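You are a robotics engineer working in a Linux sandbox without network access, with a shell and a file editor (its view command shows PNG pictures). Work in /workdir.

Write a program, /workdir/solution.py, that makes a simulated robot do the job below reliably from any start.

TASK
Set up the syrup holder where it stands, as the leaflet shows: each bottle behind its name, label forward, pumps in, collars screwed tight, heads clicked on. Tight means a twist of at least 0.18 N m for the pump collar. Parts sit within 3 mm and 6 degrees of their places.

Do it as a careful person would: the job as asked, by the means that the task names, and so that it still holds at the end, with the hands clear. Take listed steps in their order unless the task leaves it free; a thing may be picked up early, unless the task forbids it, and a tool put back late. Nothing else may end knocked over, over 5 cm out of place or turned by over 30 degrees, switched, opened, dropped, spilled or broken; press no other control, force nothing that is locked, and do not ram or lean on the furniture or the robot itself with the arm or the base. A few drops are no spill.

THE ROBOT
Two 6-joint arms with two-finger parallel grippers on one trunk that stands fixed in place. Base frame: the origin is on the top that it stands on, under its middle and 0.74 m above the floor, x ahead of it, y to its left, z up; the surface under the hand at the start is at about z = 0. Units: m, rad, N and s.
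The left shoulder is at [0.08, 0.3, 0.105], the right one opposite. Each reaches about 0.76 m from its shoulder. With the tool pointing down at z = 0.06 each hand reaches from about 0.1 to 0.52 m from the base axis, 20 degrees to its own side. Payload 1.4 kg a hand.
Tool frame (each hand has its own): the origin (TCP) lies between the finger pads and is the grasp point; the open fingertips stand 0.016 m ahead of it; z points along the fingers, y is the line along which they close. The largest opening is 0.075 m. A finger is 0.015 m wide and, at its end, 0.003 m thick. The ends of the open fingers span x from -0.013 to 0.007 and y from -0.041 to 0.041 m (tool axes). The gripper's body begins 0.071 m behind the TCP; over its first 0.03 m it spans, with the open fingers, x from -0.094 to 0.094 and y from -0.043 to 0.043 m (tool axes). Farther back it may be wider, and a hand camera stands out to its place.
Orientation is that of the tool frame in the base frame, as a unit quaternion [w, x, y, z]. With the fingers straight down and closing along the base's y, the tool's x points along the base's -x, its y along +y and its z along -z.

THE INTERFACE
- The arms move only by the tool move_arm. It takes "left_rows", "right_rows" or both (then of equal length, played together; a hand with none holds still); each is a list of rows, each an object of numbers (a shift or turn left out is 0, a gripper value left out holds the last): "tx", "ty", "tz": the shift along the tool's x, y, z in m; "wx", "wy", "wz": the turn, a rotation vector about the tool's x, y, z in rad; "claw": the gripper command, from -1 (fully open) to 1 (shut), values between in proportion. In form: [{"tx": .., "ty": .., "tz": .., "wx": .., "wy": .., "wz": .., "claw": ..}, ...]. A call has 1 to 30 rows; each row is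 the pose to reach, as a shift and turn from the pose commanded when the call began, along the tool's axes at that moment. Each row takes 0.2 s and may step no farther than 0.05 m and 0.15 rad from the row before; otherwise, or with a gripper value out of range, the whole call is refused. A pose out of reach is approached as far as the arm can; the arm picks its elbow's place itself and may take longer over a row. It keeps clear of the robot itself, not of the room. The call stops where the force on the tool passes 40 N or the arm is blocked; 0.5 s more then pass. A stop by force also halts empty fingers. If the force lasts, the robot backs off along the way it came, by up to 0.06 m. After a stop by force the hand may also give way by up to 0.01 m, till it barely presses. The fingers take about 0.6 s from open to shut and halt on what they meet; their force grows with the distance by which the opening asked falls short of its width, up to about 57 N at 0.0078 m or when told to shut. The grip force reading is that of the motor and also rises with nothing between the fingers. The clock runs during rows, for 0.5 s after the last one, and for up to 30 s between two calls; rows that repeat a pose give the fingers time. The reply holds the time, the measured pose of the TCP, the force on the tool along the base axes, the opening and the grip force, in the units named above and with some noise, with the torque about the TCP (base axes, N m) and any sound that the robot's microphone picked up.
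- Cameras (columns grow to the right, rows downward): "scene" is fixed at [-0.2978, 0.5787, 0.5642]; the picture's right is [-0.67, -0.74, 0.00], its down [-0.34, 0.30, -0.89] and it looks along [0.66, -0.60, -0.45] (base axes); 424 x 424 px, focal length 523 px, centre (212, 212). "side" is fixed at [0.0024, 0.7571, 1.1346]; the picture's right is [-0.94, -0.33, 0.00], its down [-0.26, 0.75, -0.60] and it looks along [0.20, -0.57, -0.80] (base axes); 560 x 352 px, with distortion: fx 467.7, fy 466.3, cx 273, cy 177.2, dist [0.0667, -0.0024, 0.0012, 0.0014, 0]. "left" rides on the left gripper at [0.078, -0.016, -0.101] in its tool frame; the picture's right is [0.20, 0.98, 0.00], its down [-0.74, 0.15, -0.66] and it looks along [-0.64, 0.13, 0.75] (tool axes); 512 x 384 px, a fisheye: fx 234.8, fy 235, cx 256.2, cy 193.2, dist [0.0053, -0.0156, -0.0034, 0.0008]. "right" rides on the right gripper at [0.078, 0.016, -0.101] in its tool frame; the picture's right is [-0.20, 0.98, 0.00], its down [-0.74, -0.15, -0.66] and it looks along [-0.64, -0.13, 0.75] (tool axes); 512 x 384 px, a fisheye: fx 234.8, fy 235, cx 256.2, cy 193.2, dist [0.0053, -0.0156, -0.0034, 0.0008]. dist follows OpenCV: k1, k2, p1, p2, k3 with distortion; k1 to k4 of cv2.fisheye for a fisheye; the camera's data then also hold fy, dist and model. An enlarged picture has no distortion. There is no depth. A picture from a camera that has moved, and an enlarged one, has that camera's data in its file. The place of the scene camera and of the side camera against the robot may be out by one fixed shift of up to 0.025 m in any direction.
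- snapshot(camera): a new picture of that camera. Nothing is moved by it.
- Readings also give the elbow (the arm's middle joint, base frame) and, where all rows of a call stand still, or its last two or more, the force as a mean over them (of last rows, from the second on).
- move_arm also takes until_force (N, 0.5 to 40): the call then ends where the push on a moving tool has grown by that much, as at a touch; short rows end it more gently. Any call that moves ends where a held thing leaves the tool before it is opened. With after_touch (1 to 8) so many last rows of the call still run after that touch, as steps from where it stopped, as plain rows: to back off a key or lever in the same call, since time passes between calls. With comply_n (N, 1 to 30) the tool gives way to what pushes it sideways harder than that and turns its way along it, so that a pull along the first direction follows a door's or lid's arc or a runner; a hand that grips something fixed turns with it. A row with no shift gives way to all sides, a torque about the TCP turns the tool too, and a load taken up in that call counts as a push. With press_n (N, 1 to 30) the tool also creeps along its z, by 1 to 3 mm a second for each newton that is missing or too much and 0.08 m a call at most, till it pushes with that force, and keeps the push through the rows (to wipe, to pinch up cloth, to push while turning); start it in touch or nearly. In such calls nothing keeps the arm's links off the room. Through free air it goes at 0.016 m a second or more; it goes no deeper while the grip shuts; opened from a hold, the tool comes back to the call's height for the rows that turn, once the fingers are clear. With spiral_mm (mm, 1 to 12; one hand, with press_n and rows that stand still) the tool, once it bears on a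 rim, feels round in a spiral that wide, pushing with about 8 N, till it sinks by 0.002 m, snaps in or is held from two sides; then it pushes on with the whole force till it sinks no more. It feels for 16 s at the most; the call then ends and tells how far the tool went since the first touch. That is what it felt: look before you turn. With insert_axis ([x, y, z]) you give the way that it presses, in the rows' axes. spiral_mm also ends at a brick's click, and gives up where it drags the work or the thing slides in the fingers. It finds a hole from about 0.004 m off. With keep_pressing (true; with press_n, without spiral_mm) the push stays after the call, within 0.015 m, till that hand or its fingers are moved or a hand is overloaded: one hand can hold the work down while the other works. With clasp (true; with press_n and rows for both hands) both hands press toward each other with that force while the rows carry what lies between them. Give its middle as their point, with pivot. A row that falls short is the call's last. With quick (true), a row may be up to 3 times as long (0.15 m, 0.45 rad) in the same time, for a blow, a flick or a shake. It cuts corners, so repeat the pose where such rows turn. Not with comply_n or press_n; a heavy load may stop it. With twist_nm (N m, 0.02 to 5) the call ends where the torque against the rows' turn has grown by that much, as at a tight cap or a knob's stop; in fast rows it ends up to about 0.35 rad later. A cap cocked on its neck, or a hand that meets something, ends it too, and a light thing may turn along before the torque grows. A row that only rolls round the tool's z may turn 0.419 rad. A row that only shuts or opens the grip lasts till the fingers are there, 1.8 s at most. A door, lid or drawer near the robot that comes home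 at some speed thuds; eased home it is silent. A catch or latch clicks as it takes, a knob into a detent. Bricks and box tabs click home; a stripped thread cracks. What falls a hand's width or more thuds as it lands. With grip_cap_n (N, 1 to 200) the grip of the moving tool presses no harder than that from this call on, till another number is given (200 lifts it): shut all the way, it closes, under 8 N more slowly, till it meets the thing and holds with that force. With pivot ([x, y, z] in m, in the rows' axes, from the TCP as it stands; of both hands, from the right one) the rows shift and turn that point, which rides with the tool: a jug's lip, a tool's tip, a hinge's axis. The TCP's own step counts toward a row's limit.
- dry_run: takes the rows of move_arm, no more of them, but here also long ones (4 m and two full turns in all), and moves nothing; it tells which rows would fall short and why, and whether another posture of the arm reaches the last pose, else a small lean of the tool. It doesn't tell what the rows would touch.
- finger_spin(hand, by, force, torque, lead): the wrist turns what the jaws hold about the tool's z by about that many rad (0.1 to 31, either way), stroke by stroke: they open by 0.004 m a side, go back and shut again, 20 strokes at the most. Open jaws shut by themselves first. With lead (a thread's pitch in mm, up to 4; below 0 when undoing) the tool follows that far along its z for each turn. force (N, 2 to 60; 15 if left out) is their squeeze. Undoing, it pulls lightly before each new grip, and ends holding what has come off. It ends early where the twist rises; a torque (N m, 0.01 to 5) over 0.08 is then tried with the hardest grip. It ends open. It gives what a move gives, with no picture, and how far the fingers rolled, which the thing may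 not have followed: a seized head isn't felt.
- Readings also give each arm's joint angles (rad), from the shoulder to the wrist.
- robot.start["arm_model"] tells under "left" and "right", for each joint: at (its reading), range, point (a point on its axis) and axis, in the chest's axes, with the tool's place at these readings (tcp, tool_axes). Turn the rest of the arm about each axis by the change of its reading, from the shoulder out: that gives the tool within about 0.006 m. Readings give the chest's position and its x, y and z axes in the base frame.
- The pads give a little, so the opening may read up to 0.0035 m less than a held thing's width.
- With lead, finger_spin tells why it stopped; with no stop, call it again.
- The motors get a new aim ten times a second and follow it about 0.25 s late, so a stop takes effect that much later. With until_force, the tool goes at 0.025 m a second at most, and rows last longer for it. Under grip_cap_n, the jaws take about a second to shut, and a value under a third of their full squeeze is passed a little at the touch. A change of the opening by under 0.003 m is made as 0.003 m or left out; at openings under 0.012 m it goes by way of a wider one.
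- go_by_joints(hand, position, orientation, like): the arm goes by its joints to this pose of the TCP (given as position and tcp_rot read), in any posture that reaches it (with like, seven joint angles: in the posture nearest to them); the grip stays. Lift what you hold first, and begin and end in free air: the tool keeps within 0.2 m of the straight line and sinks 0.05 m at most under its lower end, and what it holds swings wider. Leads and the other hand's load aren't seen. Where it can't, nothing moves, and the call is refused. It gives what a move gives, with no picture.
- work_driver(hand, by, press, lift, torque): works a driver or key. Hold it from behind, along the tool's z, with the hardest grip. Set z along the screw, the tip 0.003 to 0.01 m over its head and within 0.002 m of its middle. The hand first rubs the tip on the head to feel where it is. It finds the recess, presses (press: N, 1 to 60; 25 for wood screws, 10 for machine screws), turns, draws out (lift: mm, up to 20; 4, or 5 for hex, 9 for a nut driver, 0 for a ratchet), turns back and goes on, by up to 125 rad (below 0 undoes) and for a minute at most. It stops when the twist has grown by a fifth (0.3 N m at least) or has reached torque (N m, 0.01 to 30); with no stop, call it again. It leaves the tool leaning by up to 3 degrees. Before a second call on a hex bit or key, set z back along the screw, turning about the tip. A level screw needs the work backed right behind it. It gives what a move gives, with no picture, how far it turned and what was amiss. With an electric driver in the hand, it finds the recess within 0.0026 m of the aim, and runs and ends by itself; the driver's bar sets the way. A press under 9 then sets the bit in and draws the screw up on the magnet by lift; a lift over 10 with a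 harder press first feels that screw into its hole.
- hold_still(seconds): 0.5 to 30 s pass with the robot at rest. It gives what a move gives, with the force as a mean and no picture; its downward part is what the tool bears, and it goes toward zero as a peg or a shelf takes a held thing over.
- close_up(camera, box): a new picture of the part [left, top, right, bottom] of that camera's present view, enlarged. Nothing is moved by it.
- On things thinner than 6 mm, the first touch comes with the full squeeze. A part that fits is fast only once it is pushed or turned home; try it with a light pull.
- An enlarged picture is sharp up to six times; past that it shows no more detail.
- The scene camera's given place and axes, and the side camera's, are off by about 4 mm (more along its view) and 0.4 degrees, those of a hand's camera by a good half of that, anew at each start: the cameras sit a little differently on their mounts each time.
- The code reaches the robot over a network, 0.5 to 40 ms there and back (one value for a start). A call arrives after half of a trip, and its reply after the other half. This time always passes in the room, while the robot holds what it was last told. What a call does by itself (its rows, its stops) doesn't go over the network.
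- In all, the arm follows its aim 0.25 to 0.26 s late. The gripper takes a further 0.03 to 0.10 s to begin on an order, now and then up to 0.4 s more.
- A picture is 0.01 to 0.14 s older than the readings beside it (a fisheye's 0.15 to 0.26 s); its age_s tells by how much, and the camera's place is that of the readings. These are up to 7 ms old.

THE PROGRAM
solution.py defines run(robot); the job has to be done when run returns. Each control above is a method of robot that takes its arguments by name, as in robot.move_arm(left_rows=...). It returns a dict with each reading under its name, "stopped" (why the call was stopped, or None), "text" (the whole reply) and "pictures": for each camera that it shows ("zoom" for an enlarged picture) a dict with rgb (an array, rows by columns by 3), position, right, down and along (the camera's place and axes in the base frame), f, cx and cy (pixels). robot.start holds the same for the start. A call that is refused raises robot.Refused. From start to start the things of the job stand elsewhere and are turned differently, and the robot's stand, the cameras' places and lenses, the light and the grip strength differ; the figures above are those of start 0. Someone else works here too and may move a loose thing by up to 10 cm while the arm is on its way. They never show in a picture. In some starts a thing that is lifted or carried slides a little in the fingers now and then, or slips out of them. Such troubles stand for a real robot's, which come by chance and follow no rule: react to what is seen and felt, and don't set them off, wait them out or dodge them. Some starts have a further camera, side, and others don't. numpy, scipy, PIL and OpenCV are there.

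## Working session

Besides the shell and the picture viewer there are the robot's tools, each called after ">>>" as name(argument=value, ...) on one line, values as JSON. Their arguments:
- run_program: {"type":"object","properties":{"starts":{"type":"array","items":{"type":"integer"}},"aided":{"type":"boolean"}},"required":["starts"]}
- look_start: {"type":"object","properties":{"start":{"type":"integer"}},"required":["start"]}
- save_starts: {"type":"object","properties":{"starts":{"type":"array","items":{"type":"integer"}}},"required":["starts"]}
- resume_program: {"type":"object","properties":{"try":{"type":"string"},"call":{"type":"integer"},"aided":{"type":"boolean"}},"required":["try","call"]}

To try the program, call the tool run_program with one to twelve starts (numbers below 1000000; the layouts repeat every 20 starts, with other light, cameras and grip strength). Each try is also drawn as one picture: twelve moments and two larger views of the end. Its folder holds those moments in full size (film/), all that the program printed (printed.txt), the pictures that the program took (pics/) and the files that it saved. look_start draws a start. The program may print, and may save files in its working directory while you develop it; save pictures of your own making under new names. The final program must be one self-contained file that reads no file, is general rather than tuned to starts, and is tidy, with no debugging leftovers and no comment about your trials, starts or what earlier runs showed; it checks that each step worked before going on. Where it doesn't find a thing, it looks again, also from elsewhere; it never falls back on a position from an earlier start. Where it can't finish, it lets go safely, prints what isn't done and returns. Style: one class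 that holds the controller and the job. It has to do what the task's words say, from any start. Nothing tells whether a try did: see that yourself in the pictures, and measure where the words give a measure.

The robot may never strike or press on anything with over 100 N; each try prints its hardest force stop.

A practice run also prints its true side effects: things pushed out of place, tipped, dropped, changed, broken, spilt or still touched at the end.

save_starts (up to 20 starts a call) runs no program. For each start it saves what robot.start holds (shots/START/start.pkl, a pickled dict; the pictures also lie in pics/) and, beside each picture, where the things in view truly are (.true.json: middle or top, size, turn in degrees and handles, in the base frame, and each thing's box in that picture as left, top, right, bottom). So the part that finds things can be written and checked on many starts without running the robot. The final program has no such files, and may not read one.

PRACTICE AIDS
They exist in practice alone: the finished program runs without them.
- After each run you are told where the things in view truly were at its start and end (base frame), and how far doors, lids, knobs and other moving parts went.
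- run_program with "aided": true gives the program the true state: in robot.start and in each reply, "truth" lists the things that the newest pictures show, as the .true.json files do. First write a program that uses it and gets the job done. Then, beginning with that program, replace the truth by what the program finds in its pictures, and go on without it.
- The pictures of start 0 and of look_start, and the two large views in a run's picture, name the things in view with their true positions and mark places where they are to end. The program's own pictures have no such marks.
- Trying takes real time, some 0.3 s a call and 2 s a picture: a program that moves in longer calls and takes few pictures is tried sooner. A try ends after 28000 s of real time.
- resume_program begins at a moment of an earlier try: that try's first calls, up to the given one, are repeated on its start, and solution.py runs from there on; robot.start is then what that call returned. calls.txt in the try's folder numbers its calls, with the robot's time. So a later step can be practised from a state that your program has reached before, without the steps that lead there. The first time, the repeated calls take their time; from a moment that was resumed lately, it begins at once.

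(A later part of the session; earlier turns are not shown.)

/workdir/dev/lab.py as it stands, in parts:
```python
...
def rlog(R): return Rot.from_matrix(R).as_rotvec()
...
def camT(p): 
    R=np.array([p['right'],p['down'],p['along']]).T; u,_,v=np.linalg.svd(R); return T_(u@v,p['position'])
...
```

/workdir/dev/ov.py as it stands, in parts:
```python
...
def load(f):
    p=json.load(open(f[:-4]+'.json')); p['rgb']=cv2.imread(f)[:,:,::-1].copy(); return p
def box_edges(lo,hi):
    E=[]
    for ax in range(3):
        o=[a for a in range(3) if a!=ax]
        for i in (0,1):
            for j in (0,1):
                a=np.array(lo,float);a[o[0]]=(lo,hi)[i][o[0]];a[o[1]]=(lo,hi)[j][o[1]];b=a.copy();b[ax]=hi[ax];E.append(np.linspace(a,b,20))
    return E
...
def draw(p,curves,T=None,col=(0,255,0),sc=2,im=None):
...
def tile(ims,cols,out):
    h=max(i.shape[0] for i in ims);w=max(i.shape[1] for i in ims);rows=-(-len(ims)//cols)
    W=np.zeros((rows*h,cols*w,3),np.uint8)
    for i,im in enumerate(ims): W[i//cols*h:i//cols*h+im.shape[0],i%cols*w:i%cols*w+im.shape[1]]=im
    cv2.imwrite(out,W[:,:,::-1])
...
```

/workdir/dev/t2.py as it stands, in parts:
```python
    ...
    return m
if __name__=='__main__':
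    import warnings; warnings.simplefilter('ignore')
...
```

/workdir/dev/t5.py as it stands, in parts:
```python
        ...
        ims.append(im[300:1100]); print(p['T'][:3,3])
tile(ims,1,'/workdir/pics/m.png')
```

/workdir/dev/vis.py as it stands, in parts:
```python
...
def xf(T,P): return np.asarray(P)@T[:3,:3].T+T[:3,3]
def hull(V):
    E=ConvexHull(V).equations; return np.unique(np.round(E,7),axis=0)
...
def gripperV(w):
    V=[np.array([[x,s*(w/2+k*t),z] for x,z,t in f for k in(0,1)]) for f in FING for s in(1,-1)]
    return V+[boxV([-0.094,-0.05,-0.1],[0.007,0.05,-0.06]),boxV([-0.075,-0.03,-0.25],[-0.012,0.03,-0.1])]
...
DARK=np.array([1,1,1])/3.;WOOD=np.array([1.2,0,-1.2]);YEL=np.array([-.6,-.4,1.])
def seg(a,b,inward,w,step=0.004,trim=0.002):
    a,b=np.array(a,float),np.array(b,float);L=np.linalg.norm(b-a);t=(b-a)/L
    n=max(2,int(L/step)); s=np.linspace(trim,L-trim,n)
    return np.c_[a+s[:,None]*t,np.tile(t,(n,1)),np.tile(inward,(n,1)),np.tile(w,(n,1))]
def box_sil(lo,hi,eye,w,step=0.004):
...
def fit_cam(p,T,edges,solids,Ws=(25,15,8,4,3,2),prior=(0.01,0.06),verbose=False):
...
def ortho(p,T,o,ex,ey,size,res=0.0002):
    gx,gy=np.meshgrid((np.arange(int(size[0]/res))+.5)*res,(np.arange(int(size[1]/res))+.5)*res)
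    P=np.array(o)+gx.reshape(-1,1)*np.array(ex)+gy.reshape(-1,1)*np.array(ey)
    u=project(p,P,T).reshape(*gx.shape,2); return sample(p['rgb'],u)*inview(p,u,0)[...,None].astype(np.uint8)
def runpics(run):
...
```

```bash
cd /workdir/dev; cat > t7.py <<'E'
from vis import *
ps=runpics('/workdir/runs/006_start2')
by={p['name'][:3]:p for p in ps}
def scene(B):
    def edges(eye):
        e=xf(inv(B),[eye])[0]
        E=[box_sil([.229,-.113,.012],[.301,.113,.042],e,DARK)]
        c=[(.19,-.23),(.48,-.23),(.48,.23),(.19,.23)]
        for i in range(4):
            a,b=np.r_[c[i],.008],np.r_[c[(i+1)%4],.008]; t=(b-a)/np.linalg.norm(b-a)
            E.append(seg(a,b,[-t[1],t[0],0],WOOD,0.008))
        for y in (-.075,0,.075):
            lo,hi=(.2286,y-.0314,.020),(.2286,y+.0314,.0376)
            if e[0]<.22:
                E.append(seg([.2286,lo[1],lo[2]],[.2286,hi[1],lo[2]],[0,0,1],-DARK));E.append(seg([.2286,lo[1],hi[2]],[.2286,hi[1],hi[2]],[0,0,-1],-DARK))
                E.append(seg([.2286,lo[1],lo[2]],[.2286,lo[1],hi[2]],[0,1,0],-DARK));E.append(seg([.2286,hi[1],lo[2]],[.2286,hi[1],hi[2]],[0,-1,0],-DARK))
        E=np.vstack(E); E[:,:3]=xf(B,E[:,:3]); E[:,3:6]=E[:,3:6]@B[:3,:3].T; E[:,6:9]=E[:,6:9]@B[:3,:3].T
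        return E
    return edges
out={}
ims=[]
for k,B in (('006',np.eye(4)),('021',np.eye(4)),('013',np.eye(4)),('035',None),('042',None)):
    p=by[k]
    if B is None:
        t=[t for t in p['last']['truth'] if 'holder' in t['name']][0]; print(t)
        B=T_(rv([0,0,np.radians(t['yaw']+90)]),[*t['centre'][:2],0])@T_(np.eye(3),[-.265,0,0])
    M=inv(camT(p))@p['tool']
    solids=lambda T:[(T@M,hull(V)) for V in gripperV(p['w'])]
    T,info=fit_cam(p,camT(p),scene(B),solids)
    print(k,info['inl'].sum(),info['rms'],T[:3,3]-camT(p)[:3,3]); out[k]=T
    C=[xf(B,c) for c in box_edges([.19,-.23,0],[.48,.23,.008])+box_edges([.229,-.113,.008],[.301,.113,.042])]
    ims.append(draw(p,C,T,sc=1.25))
tile(ims,3,'/workdir/pics/m.png')
pickle.dump(out,open('c6.pkl','wb'))
for t in by['006']['last']['truth']+by['042']['last']['truth']: print(t['name'],t['centre'],t.get('yaw'),t.get('size'))
E
python3 t7.py
```

```text
006 143 0.2920282540285553 [-0.0045  0.0055  0.0014]
021 343 0.3694088741262922 [-0.0037  0.0028 -0.0018]
013 146 0.286948565975877 [-0.0051  0.0026 -0.0009]
{'name': 'syrup holder', 'centre': [0.287, -0.011, 0.025], 'size': [0.226, 0.072, 0.034], 'yaw': -85.0, 'tilt': 0, 'foot_top_z': [0.008, 0.042]}
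035 206 0.2975545374115925 [0.0031 0.0044 0.0011]
{'name': 'syrup holder', 'centre': [0.287, -0.011, 0.025], 'size': [0.226, 0.072, 0.034], 'yaw': -85.0, 'tilt': 0, 'foot_top_z': [0.008, 0.042]}
042 120 0.29516282272637673 [ 0.002   0.0059 -0.0016]
vanilla syrup bottle [0.42, 0.102, 0.073] -90.0 [0.052, 0.052, 0.13]
syrup pump [0.425, -0.062, 0.094] -90.0 [0.027, 0.027, 0.162]
caramel syrup bottle [0.42, 0.014, 0.073] -90.0 [0.052, 0.052, 0.13]
syrup pump [0.425, -0.127, 0.094] -90.0 [0.027, 0.027, 0.162]
mint syrup bottle [0.42, 0.19, 0.073] -90.0 [0.052, 0.052, 0.13]
syrup pump [0.425, -0.192, 0.094] -90.0 [0.027, 0.027, 0.162]
pump collar [0.223, 0.185, 0.017] 90.0 [0.037, 0.037, 0.018]
pump head [0.202, -0.175, 0.019] 0.0 [0.028, 0.059, 0.022]
pump collar [0.291, 0.185, 0.017] 90.0 [0.037, 0.037, 0.018]
pump head [0.273, -0.16, 0.019] 115.0 [0.028, 0.059, 0.022]
pump collar [0.353, 0.185, 0.017] 90.0 [0.037, 0.037, 0.018]
pump head [0.344, -0.186, 0.019] 0.0 [0.028, 0.059, 0.022]
small drying board [0.335, 0.0, 0.067] -90.0 [0.46, 0.29, 0.134]
syrup holder [0.265, 0.0, 0.025] -90.0 [0.226, 0.072, 0.034]
syrup leaflet [0.601, -0.436, 0.133] -91.0 [0.42, 0.193, 0.265]
yellow bar cloth [0.321, 0.699, 0.023] None None
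vanilla syrup bottle [0.433, 0.105, 0.073] -85.0 [0.052, 0.052, 0.13]
syrup pump [0.454, -0.057, 0.094] -99.0 [0.027, 0.027, 0.162]
caramel syrup bottle [0.44, 0.017, 0.073] -85.0 [0.052, 0.052, 0.13]
syrup pump [0.46, -0.122, 0.094] -86.0 [0.027, 0.027, 0.162]
mint syrup bottle [0.424, 0.192, 0.073] -84.0 [0.052, 0.052, 0.13]
syrup pump [0.467, -0.187, 0.094] -87.0 [0.027, 0.027, 0.162]
pump collar [0.229, 0.169, 0.017] 95.0 [0.037, 0.037, 0.018]
pump head [0.239, -0.19, 0.019] 5.0 [0.028, 0.059, 0.022]
pump collar [0.297, 0.174, 0.017] 96.0 [0.037, 0.037, 0.018]
pump head [0.308, -0.169, 0.019] 120.0 [0.028, 0.059, 0.022]
pump collar [0.358, 0.181, 0.017] 96.0 [0.037, 0.037, 0.018]
pump head [0.382, -0.189, 0.019] 5.0 [0.028, 0.059, 0.022]
syrup holder [0.287, -0.011, 0.025] -85.0 [0.226, 0.072, 0.034]
small drying board [0.359, -0.005, 0.067] -84.0 [0.46, 0.29, 0.134]
syrup leaflet [0.604, -0.437, 0.133] -92.0 [0.42, 0.193, 0.265]
teal t-shirt [0.306, -0.737, 0.037] None None
```

View /workdir/pics/m.png

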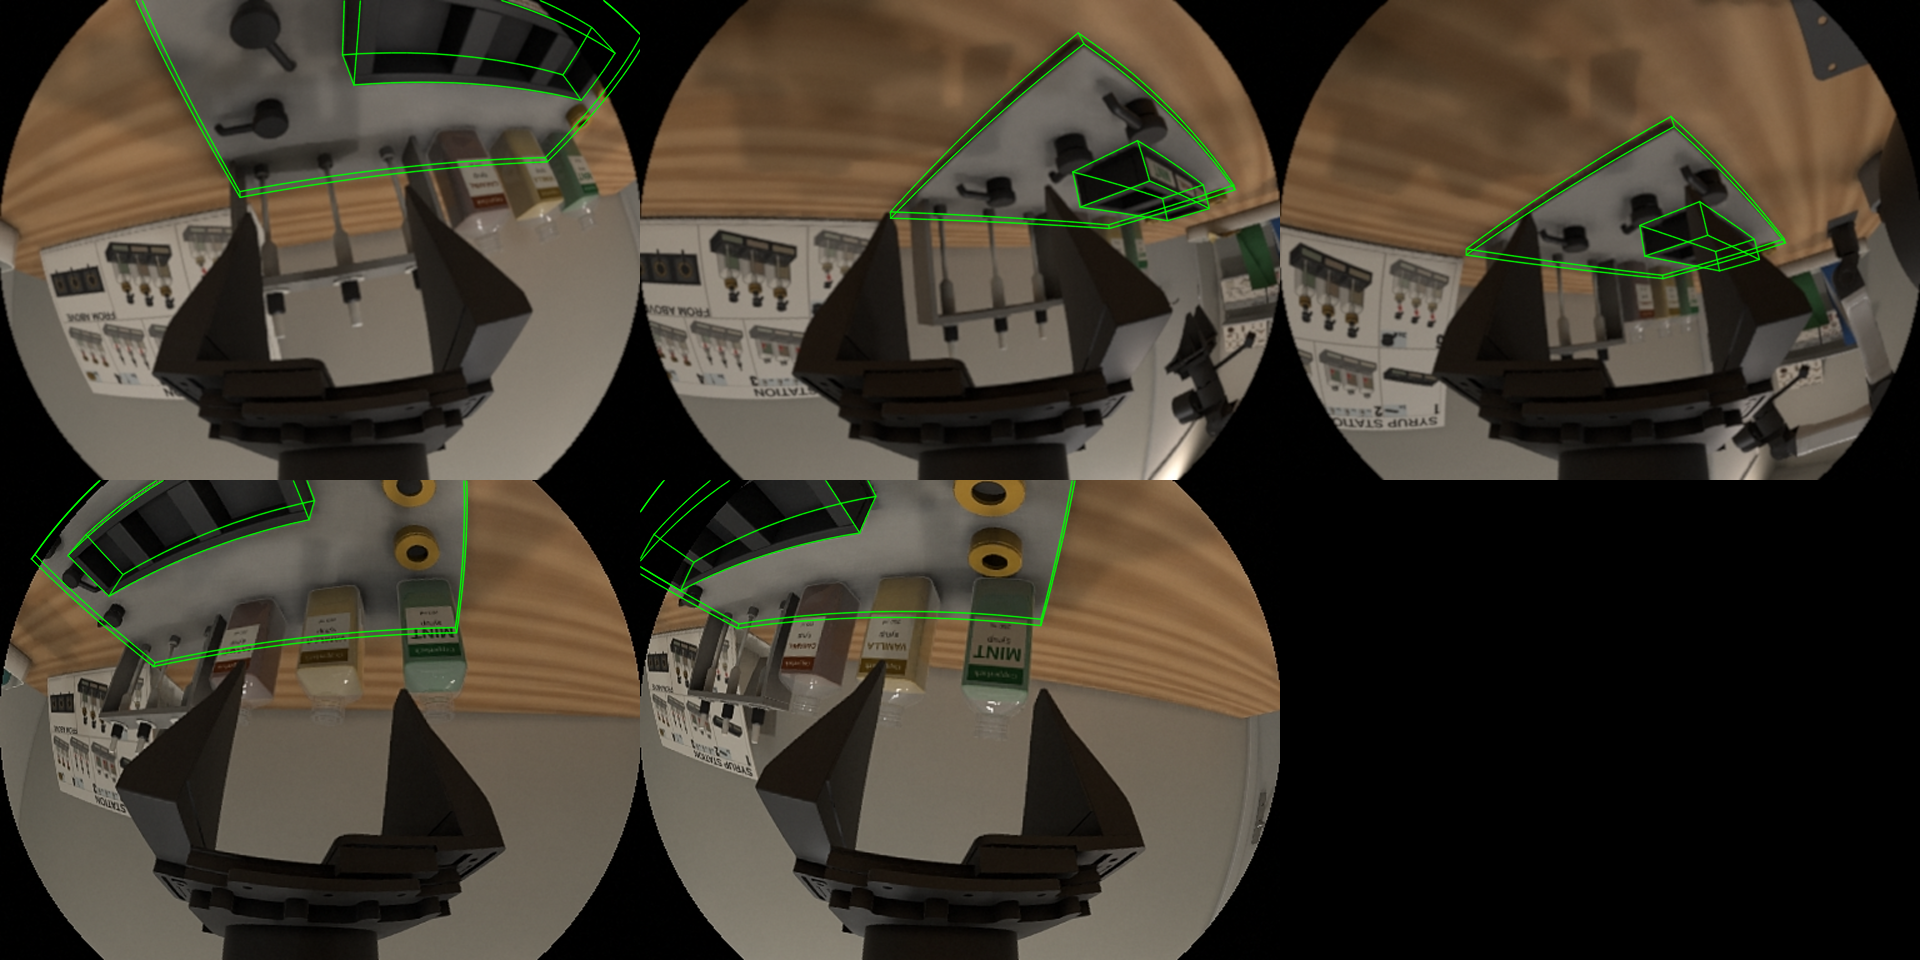

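```bash
cd /workdir/dev; cat > t8.py <<'E'
from vis import *
ps=runpics('/workdir/runs/006_start2')
by={p['name'][:3]:p for p in ps}
C=pickle.load(open('c6.pkl','rb'))
def side(keys,cam,c,z0,z1,half=0.025,res=0.0001,ex=None,gain=1.6):
    T=C[cam]; d=np.r_[np.array(c)-T[:2,3],0]; d/=np.linalg.norm(d)
    ex=np.cross(d,[0,0,1]) if ex is None else np.array(ex)
    im=None
    for k in keys:
        o=ortho(by[k],T,np.r_[c,z1]-half*ex,ex,[0,0,-1],(2*half,z1-z0),res)
        im=o if im is None else np.where(o.sum(2,keepdims=True)>0,o,im)
    im=np.clip(255*(im/255.*gain)**0.7,0,255).astype(np.uint8)
    for z in np.arange(np.ceil(z0*200),z1*200)/200:
        v=int((z1-z)/res); cv2.line(im,(0,v),(25,v),(255,255,0),1); cv2.putText(im,f'{z*1000:.0f}',(27,v+4),0,0.4,(255,255,0))
        cv2.line(im,(im.shape[1]-15,v),(im.shape[1],v),(255,255,0),1)
    for x in np.arange(-int(half*200),int(half*200)+1)/200:
        u=int((x+half)/res); cv2.line(im,(u,0),(u,15),(0,255,255),1); cv2.putText(im,f'{x*1000:.0f}',(u-8,27),0,0.35,(0,255,255))
    print('elev',np.degrees(np.arctan2(T[2,3]-(z0+z1)/2,np.linalg.norm(np.array(c)-T[:2,3]))),T[:3,3])
    return im
if __name__=='__main__':
    tile([side(['008','009','010'],'006',(.425,-.127),0.09,0.18),side(['008','009'],'006',(.425,-.127),0.0,0.09),
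      side(['044'],'042',(.424,.192),0.07,0.16,0.035)],3,'/workdir/pics/m.png')
    tile([side(['023'],'021',(.344,-.186),0.0,0.04,0.05,ex=[0,-1,0]),side(['016'],'013',(.344,-.186),0.0,0.04,0.05,ex=[0,-1,0]),side(['046'],'042',(.358,.181),-0.02,0.05,0.05)],1,'/workdir/pics/m2.png')
E
python3 t8.py
```

```text
elev 10.157217201028613 [ 0.1772 -0.1529  0.1796]
elev 28.38691016534144 [ 0.1772 -0.1529  0.1796]
elev 9.84858128927485 [0.1955 0.1817 0.1547]
elev 19.371351626706886 [ 0.1478 -0.3254  0.1046]
elev 19.380141869272336 [ 0.1413 -0.3625  0.1146]
elev 40.689222119587285 [0.1955 0.1817 0.1547]
```

View /workdir/pics/m.png

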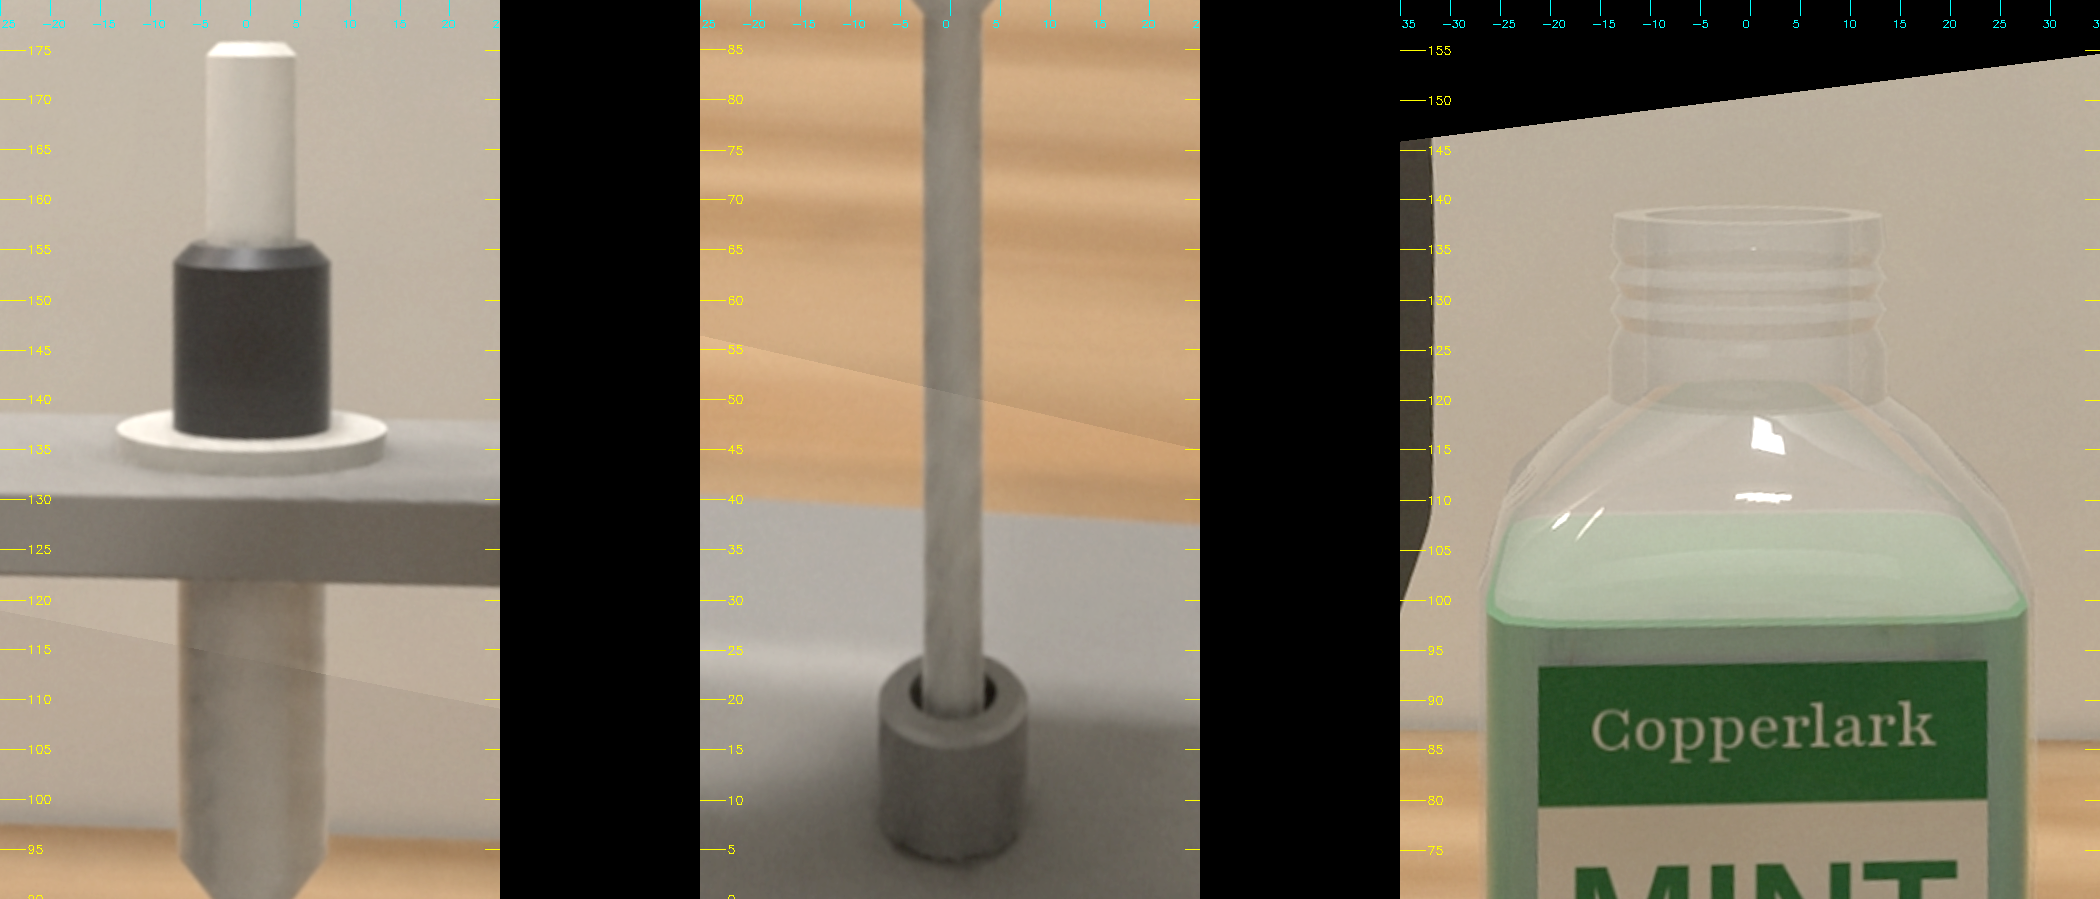

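View /workdir/pics/m2.png

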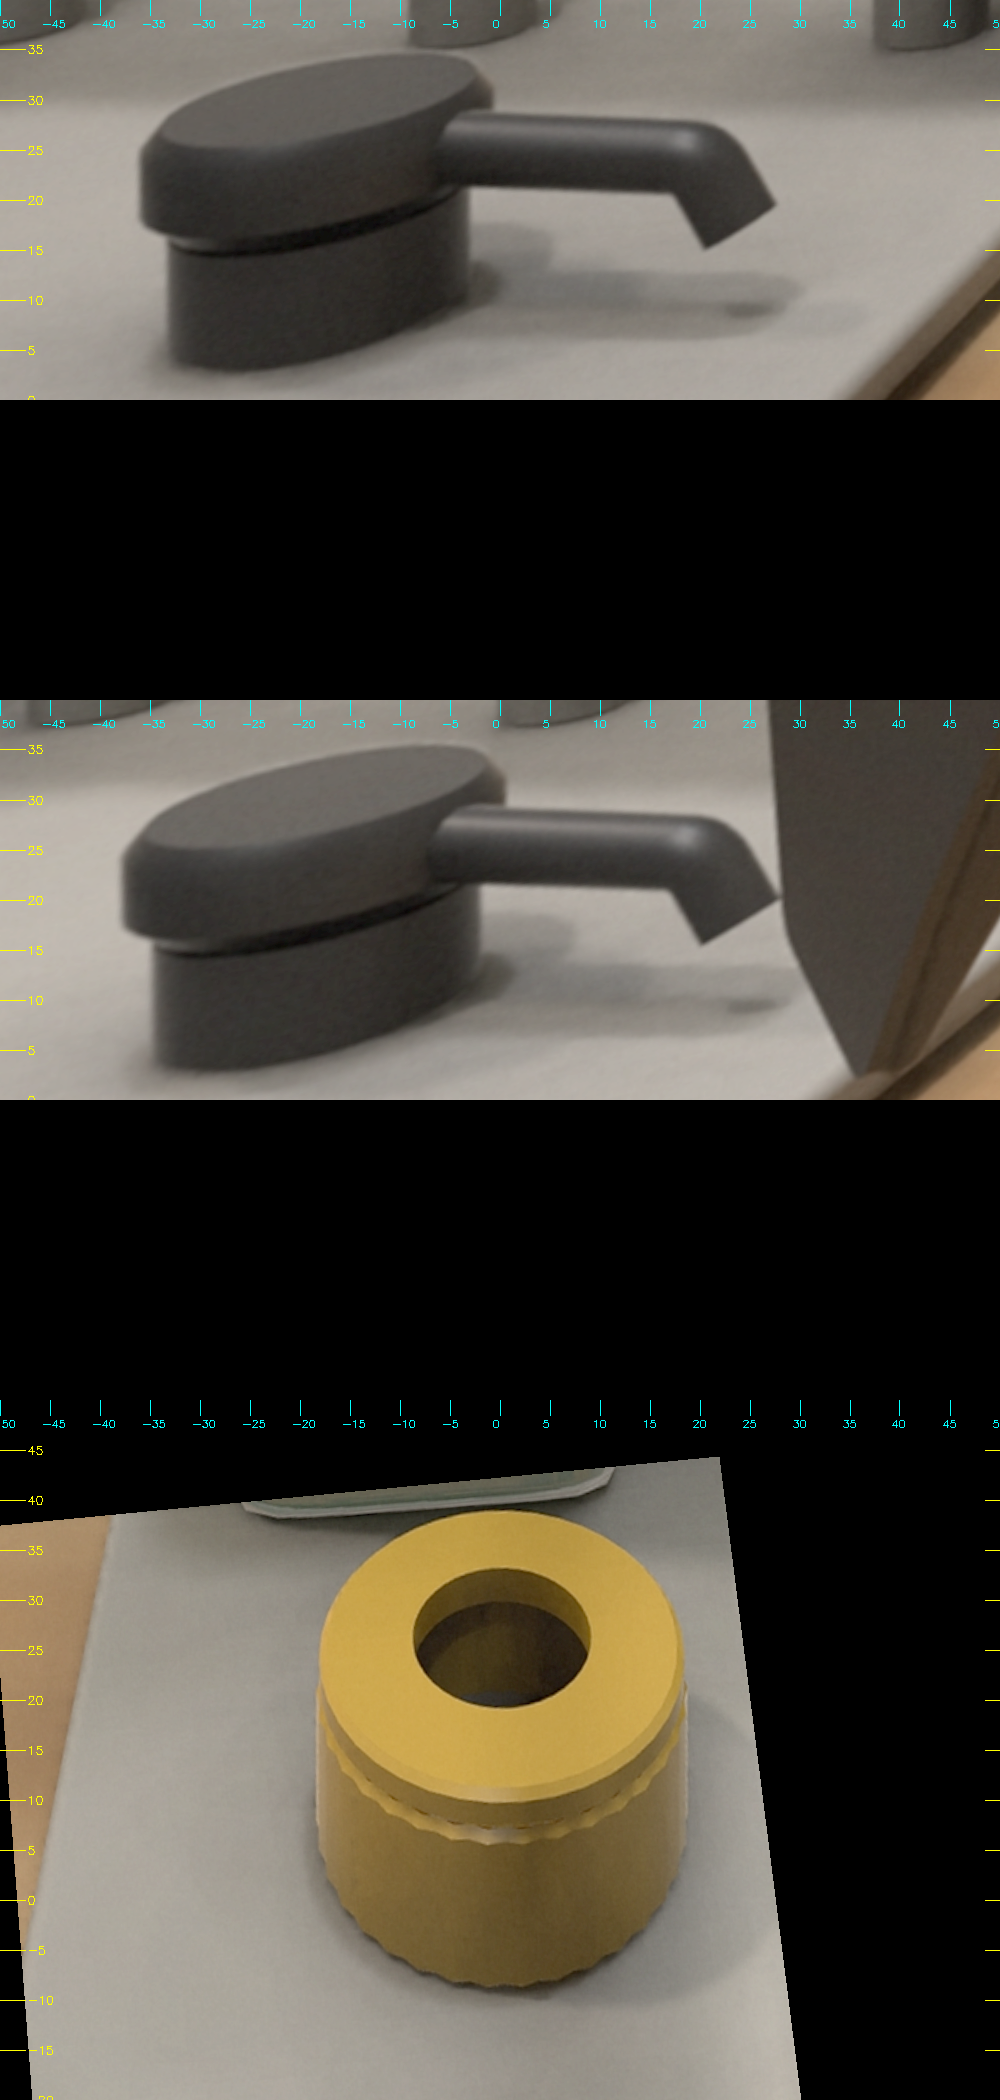

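```bash
cd /workdir/dev; cat > t9.py <<'E'
from t8 import *
def top(k,cam,z,lo,hi,res=0.0003):
    im=ortho(by[k],C[cam],[hi[0],hi[1],z],[0,-1,0],[-1,0,0],(hi[1]-lo[1],hi[0]-lo[0]),res)
    im=np.clip(255*(im/255.*1.6)**0.7,0,255).astype(np.uint8)
    for t in by[cam]['last']['truth']:
        c=t['centre']; cv2.drawMarker(im,(int((hi[1]-c[1])/res),int((hi[0]-c[0])/res)),(0,255,0),0,12)
    for x in np.arange(np.ceil(lo[0]*100),hi[0]*100)/100: cv2.putText(im,f'-{x*1000:.0f}',(0,int((hi[0]-x)/res)+4),0,0.35,(255,255,0))
    for y in np.arange(np.ceil(lo[1]*100),hi[1]*100)/100: cv2.putText(im,f'|{abs(y)*100:.0f}',(int((hi[1]-y)/res)-2,10),0,0.35,(255,255,0))
    return im
tile([top('006','006',.030,(.24,-.24),(.46,-.1)),top('021','021',.030,(.18,-.24),(.46,-.1)),top('006','006',.134,(.38,-.24),(.46,-.0)),top('006','006',.008,(.38,-.24),(.49,-.0))],4,'/workdir/pics/m.png')
for k in ('006','013','021'):
  print([(t['centre'],t['yaw']) for t in by[k]['last']['truth'] if 'head' in t['name']])
E
python3 t9.py; grep -n "head" ../runs/006_start2/*.txt | head -20; ls ../runs/006_start2
```

```text
[([0.202, -0.175, 0.019], 0.0), ([0.273, -0.16, 0.019], 115.0), ([0.344, -0.186, 0.019], 0.0)]
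[([0.202, -0.175, 0.019], 0.0), ([0.273, -0.16, 0.019], 115.0), ([0.344, -0.186, 0.019], 0.0)]
[([0.202, -0.175, 0.019], 0.0), ([0.273, -0.16, 0.019], 115.0), ([0.344, -0.186, 0.019], 0.0)]
calls.txt
film
film.png
log.pkl
pics
printed.txt
solution.py
```

View /workdir/pics/m.png

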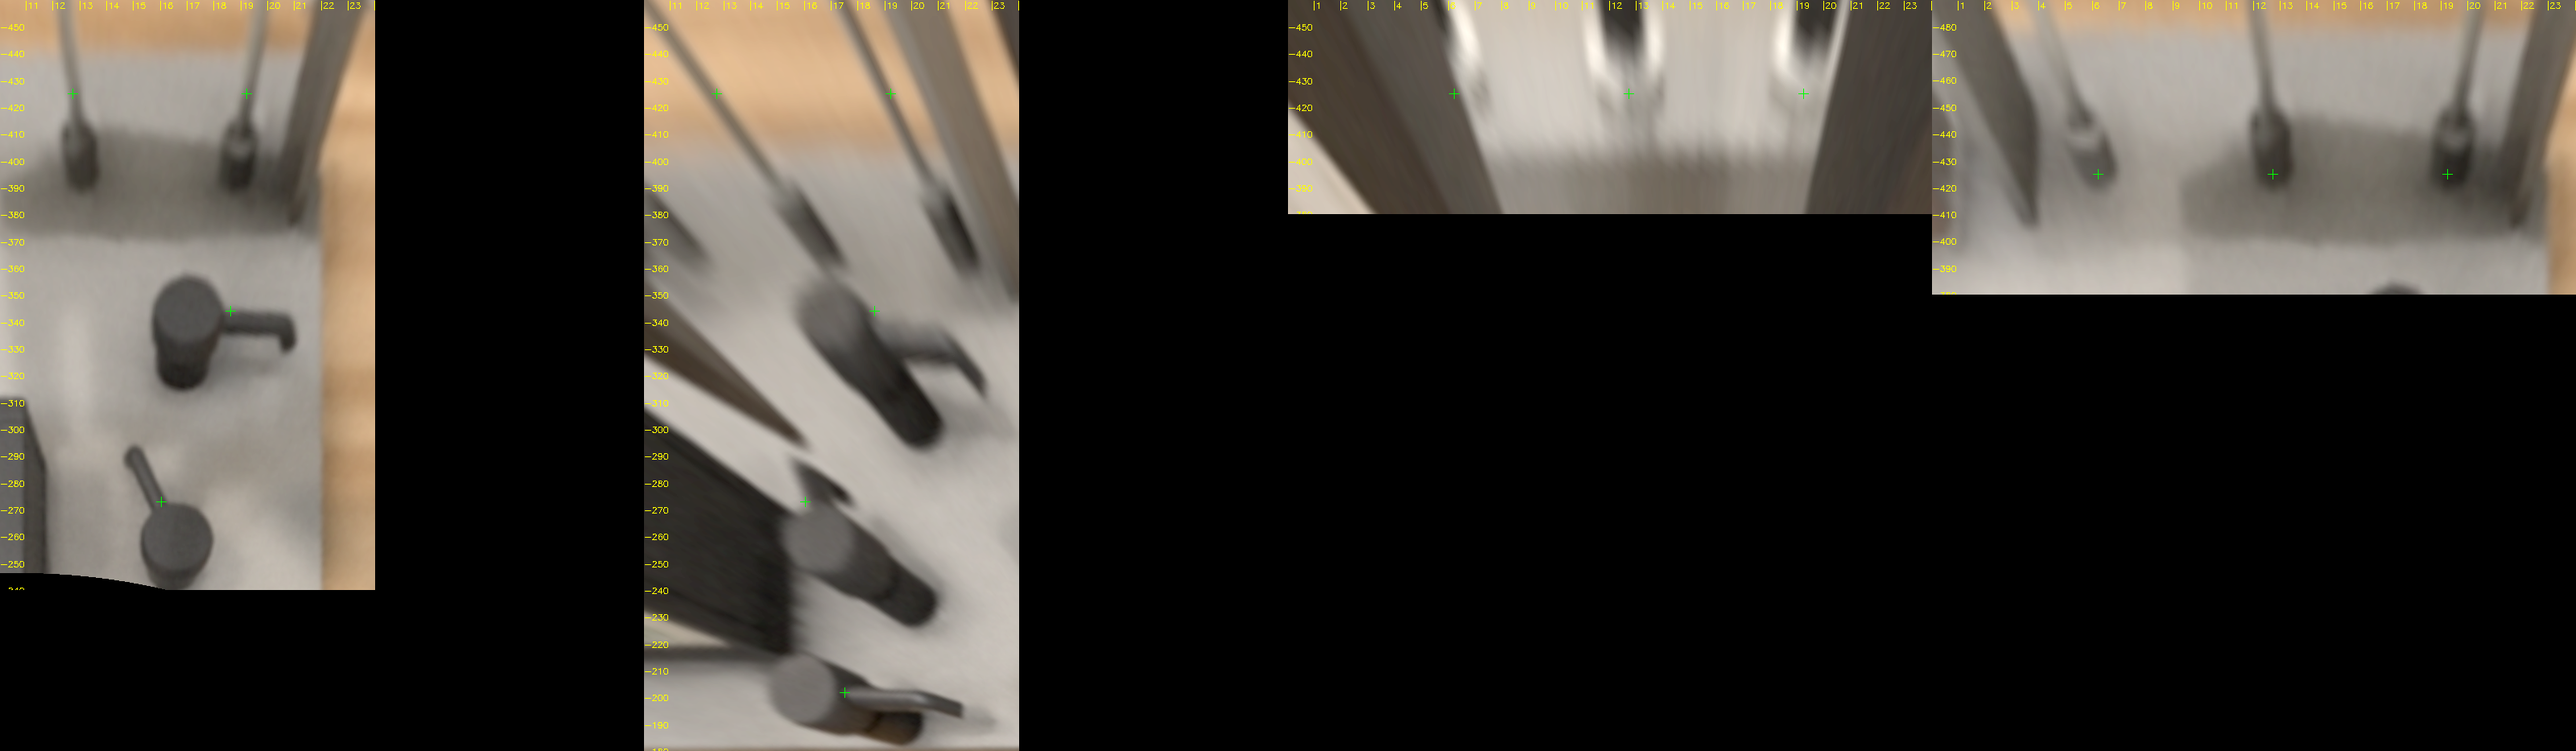

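```bash
cd /workdir; cat runs/006_start2/pics/006_right.json; echo; cat runs/006_start2/pics/008_zoom.json; echo; python3 - <<'E'
import pickle,numpy as np
np.set_printoptions(precision=4,suppress=True,linewidth=170)
for n in range(20):
    s=pickle.load(open(f'shots/{n}/start.pkl','rb'))
    m=s['arm_model']
    if n==0:
        print(s.keys()); print(m['left']); print(m['right']); print({k:type(v) for k,v in s['pictures']['left'].items()})
    print(n,s['chest position'],s['left_position'],s['right_position'],m['left']['point'][0],m['right']['point'][0],s['pictures']['left']['f'],s['pictures']['right']['f'])
L=pickle.load(open('runs/006_start2/log.pkl','rb'))
for l in L[:30]: print(l[0],l[1],len(l[2].get('left_rows',l[2].get('right_rows',[]))),round(l[5],2),l[3]['t'],l[4].get('right',{}).get('age_s'))
print(L[5][4])
E
```

```text
{"position": [0.1817, -0.1584, 0.1782], "right": [-0.0325, 0.9942, 0.1029], "down": [0.341, -0.0858, 0.9362], "along": [0.9395, 0.0655, -0.3362], "f": 234.8, "cx": 256.2, "cy": 193.2, "fy": 235.0, "dist": [0.0053, -0.0156, -0.0034, 0.0008], "model": "fisheye", "age_s": 0.18}
{"position": [0.1817, -0.1584, 0.1782], "right": [-0.0325, 0.9942, 0.1029], "down": [0.341, -0.0858, 0.9362], "along": [0.9395, 0.0655, -0.3362], "f": 1241.1, "cx": 216.3, "cy": 528.7, "age_s": 0.173}
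dict_keys(['stopped', 'text', 't', 'left_position', 'left_tcp_rot', 'left_contact_force', 'left_torque', 'left_gripper_width', 'left_grip_force', 'left_joint angles', 'left_elbow', 'right_position', 'right_tcp_rot', 'right_contact_force', 'right_torque', 'right_gripper_width', 'right_grip_force', 'right_joint angles', 'right_elbow', 'chest position', 'chest axes', 'pictures', 'arm_model'])
{'at': [0.00716, 0.4496, 0.0, 1.33675, 1.37759, 1.56608, 0.00646], 'range': [[-2.58309, 3.01942], [-1.53589, 2.05949], [0.0, 0.0], [0.03491, 3.05433], [-1.53589, 1.53589], [0.03491, 3.10669], [-2.05949, 2.05949]], 'point': [[0.06, 0.3, -0.0409], [0.08, 0.2998, 0.0], [0.08, 0.2998, 0.0], [0.1948, 0.299, 0.2378], [0.4469, 0.2972, 0.244], [0.4847, 0.2969, 0.1691], [0.4445, 0.2971, 0.1347]], 'axis': [[0.0, 0.0, -1.0], [0.0072, 1.0, 0.0], [0.0, 0.0, 0.0], [0.0072, 1.0, 0.0], [0.0072, 1.0, 0.0], [0.9997, -0.0072, -0.0224], [0.0225, 0.0046, 0.9997]], 'slides': [False, False, False, False, False, False, False], 'tcp': [0.3975, 0.2965, 0.0047], 'tool_axes': [[-0.9998, 0.0007, 0.0225], [0.0006, 1.0, -0.0046], [-0.0225, -0.0046, -0.9997]]}
{'at': [0.00646, 0.46583, 0.0, 1.28194, 1.43292, 1.56783, 0.01047], 'range': [[-2.58309, 3.01942], [-1.53589, 2.05949], [0.0, 0.0], [0.03491, 3.05433], [-1.53589, 1.53589], [0.03491, 3.10669], [-2.05949, 2.05949]], 'point': [[0.06, -0.3, -0.0409], [0.08, -0.2998, 0.0], [0.08, -0.2998, 0.0], [0.1986, -0.2991, 0.2359], [0.4503, -0.2975, 0.2518], [0.4869, -0.2973, 0.1763], [0.446, -0.2974, 0.1426]], 'axis': [[0.0, 0.0, 1.0], [-0.0064, 1.0, 0.0], [0.0, 0.0, 0.0], [-0.0064, 1.0, 0.0], [-0.0064, 1.0, 0.0], [-0.9992, -0.0064, 0.0392], [-0.0392, 0.0027, -0.9992]], 'slides': [False, False, False, False, False, False, False], 'tcp': [0.3969, -0.2969, 0.0134], 'tool_axes':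 [[-0.9992, 0.004, 0.0392], [0.0041, 1.0, 0.0025], [-0.0392, 0.0027, -0.9992]]}
{'position': <class 'numpy.ndarray'>, 'right': <class 'numpy.ndarray'>, 'down': <class 'numpy.ndarray'>, 'along': <class 'numpy.ndarray'>, 'f': <class 'float'>, 'cx': <class 'float'>, 'cy': <class 'float'>, 'fy': <class 'float'>, 'dist': <class 'numpy.ndarray'>, 'model': <class 'str'>, 'age_s': <class 'float'>, 'rgb': <class 'numpy.ndarray'>}
0 [0.0, 0.0001, 0.1049] [0.3976, 0.2965, 0.1097] [0.3969, -0.297, 0.1185] [0.06, 0.3, -0.0409] [0.06, -0.3, -0.0409] 234.8 234.8
1 [-0.0, -0.0, 0.1051] [0.3972, 0.2967, 0.1275] [0.3974, -0.2964, 0.1183] [0.06, 0.3, -0.0409] [0.06, -0.3, -0.0409] 234.8 234.8
2 [0.0001, 0.0001, 0.1049] [0.3976, 0.2967, 0.1108] [0.396, -0.2968, 0.1194] [0.06, 0.3, -0.0409] [0.06, -0.3, -0.0409] 234.8 234.8
3 [0.0001, -0.0, 0.1052] [0.3971, 0.2975, 0.1184] [0.3985, -0.297, 0.126] [0.06, 0.3, -0.0409] [0.06, -0.3, -0.0409] 234.8 234.8
4 [-0.0001, -0.0001, 0.105] [0.3986, 0.2964, 0.11] [0.3973, -0.2972, 0.1186] [0.06, 0.3, -0.0409] [0.06, -0.3, -0.0409] 234.8 234.8
5 [0.0001, 0.0, 0.105] [0.3971, 0.2964, 0.1104] [0.3963, -0.297, 0.119] [0.06, 0.3, -0.0409] [0.06, -0.3, -0.0409] 234.8 234.8
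6 [0.0, -0.0001, 0.1052] [0.3977, 0.2969, 0.1097] [0.3972, -0.2968, 0.1185] [0.06, 0.3, -0.0409] [0.06, -0.3, -0.0409] 234.8 234.8
7 [0.0, -0.0001, 0.1049] [0.3968, 0.2967, 0.11] [0.3978, -0.2968, 0.1181] [0.06, 0.3, -0.0409] [0.06, -0.3, -0.0409] 234.8 234.8
8 [0.0001, 0.0001, 0.105] [0.3942, 0.2966, 0.1107] [0.397, -0.2969, 0.1185] [0.06, 0.3, -0.0409] [0.06, -0.3, -0.0409] 234.8 234.8
9 [-0.0002, -0.0, 0.1049] [0.3059, 0.2968, 0.1206] [0.3983, -0.2971, 0.1168] [0.06, 0.3, -0.0409] [0.06, -0.3, -0.0409] 234.8 234.8
10 [-0.0001, -0.0001, 0.1049] [0.3884, 0.221, 0.1232] [0.398, -0.2965, 0.1175] [0.06, 0.3, -0.0409] [0.06, -0.3, -0.0409] 234.8 234.8
11 [0.0002, -0.0001, 0.1052] [0.3978, 0.297, 0.1108] [0.3955, -0.2968, 0.1196] [0.06, 0.3, -0.0409] [0.06, -0.3, -0.0409] 234.8 234.8
12 [-0.0001, 0.0002, 0.1049] [0.3968, 0.2976, 0.1093] [0.3981, -0.2966, 0.1171] [0.06, 0.3, -0.0409] [0.06, -0.3, -0.0409] 234.8 234.8
13 [-0.0, -0.0001, 0.1048] [0.3962, 0.297, 0.1101] [0.3977, -0.2966, 0.1175] [0.06, 0.3, -0.0409] [0.06, -0.3, -0.0409] 234.8 234.8
14 [0.0001, -0.0, 0.1049] [0.3981, 0.2968, 0.101] [0.3986, -0.2966, 0.1194] [0.06, 0.3, -0.0409] [0.06, -0.3, -0.0409] 234.8 234.8
15 [0.0, 0.0002, 0.1049] [0.3984, 0.2962, 0.1072] [0.397, -0.2969, 0.1183] [0.06, 0.3, -0.0409] [0.06, -0.3, -0.0409] 234.8 234.8
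16 [-0.0, 0.0002, 0.1051] [0.3963, 0.2968, 0.1052] [0.3992, -0.2971, 0.1164] [0.06, 0.3, -0.0409] [0.06, -0.3, -0.0409] 234.8 234.8
17 [-0.0001, 0.0002, 0.1051] [0.3971, 0.2963, 0.1137] [0.3959, -0.2973, 0.1221] [0.06, 0.3, -0.0409] [0.06, -0.3, -0.0409] 234.8 234.8
18 [0.0001, 0.0, 0.105] [0.3963, 0.2965, 0.11] [0.3975, -0.2968, 0.1184] [0.06, 0.3, -0.0409] [0.06, -0.3, -0.0409] 234.8 234.8
19 [0.0001, 0.0002, 0.1049] [0.3977, 0.2969, 0.1102] [0.3975, -0.2965, 0.1178] [0.06, 0.3, -0.0409] [0.06, -0.3, -0.0409] 234.8 234.8
1 move_arm 6 1.58 1.8 None
2 move_arm 6 1.24 3.5 None
3 move_arm 9 1.94 6.0 None
4 move_arm 1 0.76 6.8 None
5 snapshot 0 1.06 6.8 0.18
6 close_up 0 0.81 6.8 None
7 close_up 0 0.82 6.8 None
8 close_up 0 0.86 6.8 None
9 close_up 0 0.67 6.8 None
10 move_arm 10 2.28 9.4 None
11 move_arm 1 0.73 10.2 None
12 snapshot 0 0.8 10.2 0.182
13 close_up 0 0.64 10.2 None
14 close_up 0 0.63 10.2 None
15 close_up 0 0.63 10.2 None
16 close_up 0 0.74 10.2 None
17 move_arm 8 1.16 11.7 None
18 move_arm 5 1.07 12.4 None
19 snapshot 0 0.97 12.4 0.201
20 close_up 0 0.8 12.4 None
21 close_up 0 0.8 12.4 None
22 close_up 0 0.67 12.4 None
23 move_arm 9 3.47 14.8 None
24 move_arm 3 4.45 16.0 None
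25 snapshot 0 0.9 16.0 0.174
26 close_up 0 0.77 16.0 None
27 close_up 0 0.81 16.0 None
28 move_arm 7 4.48 18.0 None
29 move_arm 4 1.22 19.3 None
30 move_arm 7 1.28 21.3 None
{'zoom': {'position': array([ 0.1817, -0.1584,  0.1782]), 'right': array([-0.0325,  0.9942,  0.1029]), 'down': array([ 0.341 , -0.0858,  0.9362]), 'along': array([ 0.9395,  0.0655, -0.3362]), 'f': 119.4, 'cx': 255.8, 'cy': 255.8, 'age_s': 0.176}}
```

```bash
cd /workdir; cat runs/005_start2/calls.txt | cut -c1-120 | head -40; cat runs/004_start2/calls.txt | cut -c1-120 | grep -n -i "close_up\|claw" | head -40
```

```text
1 1.8 s move_arm
2 3.5 s move_arm
3 5.2 s move_arm
4 6.0 s move_arm
5 7.1 s move_arm
6 7.1 s snapshot
7 7.2 s close_up
8 8.9 s move_arm
9 8.9 s snapshot
10 8.9 s close_up
11 10.3 s move_arm
12 10.3 s snapshot
13 10.3 s close_up
14 10.4 s close_up
15 11.9 s move_arm
16 13.4 s move_arm
17 14.2 s move_arm
18 15.7 s move_arm
19 16.4 s move_arm
20 17.6 s move_arm
21 17.6 s snapshot
22 17.6 s close_up
23 19.0 s move_arm
24 19.0 s snapshot
25 19.0 s close_up
26 20.4 s move_arm
27 20.4 s snapshot
28 20.4 s close_up
29 20.5 s close_up
30 22.2 s move_arm
31 23.1 s move_arm
32 23.9 s move_arm
33 23.9 s close_up
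34 26.1 s move_arm
35 26.8 s move_arm
36 26.8 s close_up
37 30.1 s move_arm
38 30.9 s move_arm
39 30.9 s close_up
40 32.8 s move_arm
78:78 59.2 s close_up
82:82 61.5 s close_up
86:86 64.0 s close_up
90:90 66.0 s close_up
94:94 68.7 s close_up
95:95 68.7 s close_up
96:96 68.7 s close_up
100:100 71.9 s close_up
101:101 71.9 s close_up
107:107 76.7 s close_up
108:108 76.7 s close_up
109:109 76.8 s close_up
114:114 79.5 s close_up
115:115 79.6 s close_up
116:116 79.6 s close_up
```

```bash
cd /workdir/dev; cat > t10.py <<'E'
from vis import *
for run in ('004_start2','005_start2'):
    ps=runpics('/workdir/runs/'+run)
    print([(p['name'],round(p.get('w',0),3),int(p['f'])) for p in ps if abs(p.get('w',0.075)-0.075)>0.002 ])
ims=[]
for n in (0,3,7):
  st=pickle.load(open(f'../shots/{n}/start.pkl','rb'))
  for h in BASE:
    p=st['pictures'][h]; q=st[h+'_tcp_rot']; X=T_(Rot.from_quat([q[1],q[2],q[3],q[0]]).as_matrix(),st[h+'_position'])
    M=inv(X)@camT(p); print(h,M[:3,3],np.degrees(rlog(M[:3,:3])))
    p=dict(p); p['rgb']=np.clip(255*(p['rgb']/255.*1.5)**0.6,0,255).astype(np.uint8)
    im=draw(p,[V[[i,j]] for V in gripperV(0.075)[:4] for i in range(0,8) for j in range(i) if (V[i]!=V[j]).sum()<=2 and 0],M,sc=2.5)
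    ims.append(im[350:900,300:1000])
tile(ims,2,'/workdir/pics/m.png')
E
python3 t10.py
```

```text
[]
[('010_left', 0.04, 234), ('011_zoom', 0.04, 119), ('014_left', 0.0, 234), ('015_zoom', 0.0, 119), ('016_zoom', 0.0, 1451), ('027_right', 0.04, 234), ('028_zoom', 0.04, 119), ('030_right', 0.0, 234), ('031_zoom', 0.0, 119), ('032_zoom', 0.0, 1451)]
left [ 0.0783 -0.0166 -0.1022] [-34.4521 -27.8751  74.7386]
right [ 0.0778  0.0159 -0.1005] [-29.5067 -36.1212  96.8577]
left [ 0.0786 -0.0163 -0.1023] [-34.3869 -27.8616  74.758 ]
right [ 0.0785  0.0163 -0.1004] [-29.5432 -36.0441  96.7956]
left [ 0.0785 -0.0164 -0.1021] [-34.3354 -27.9668  74.7732]
right [ 0.0783  0.0166 -0.1003] [-29.4405 -36.314   96.8217]
```

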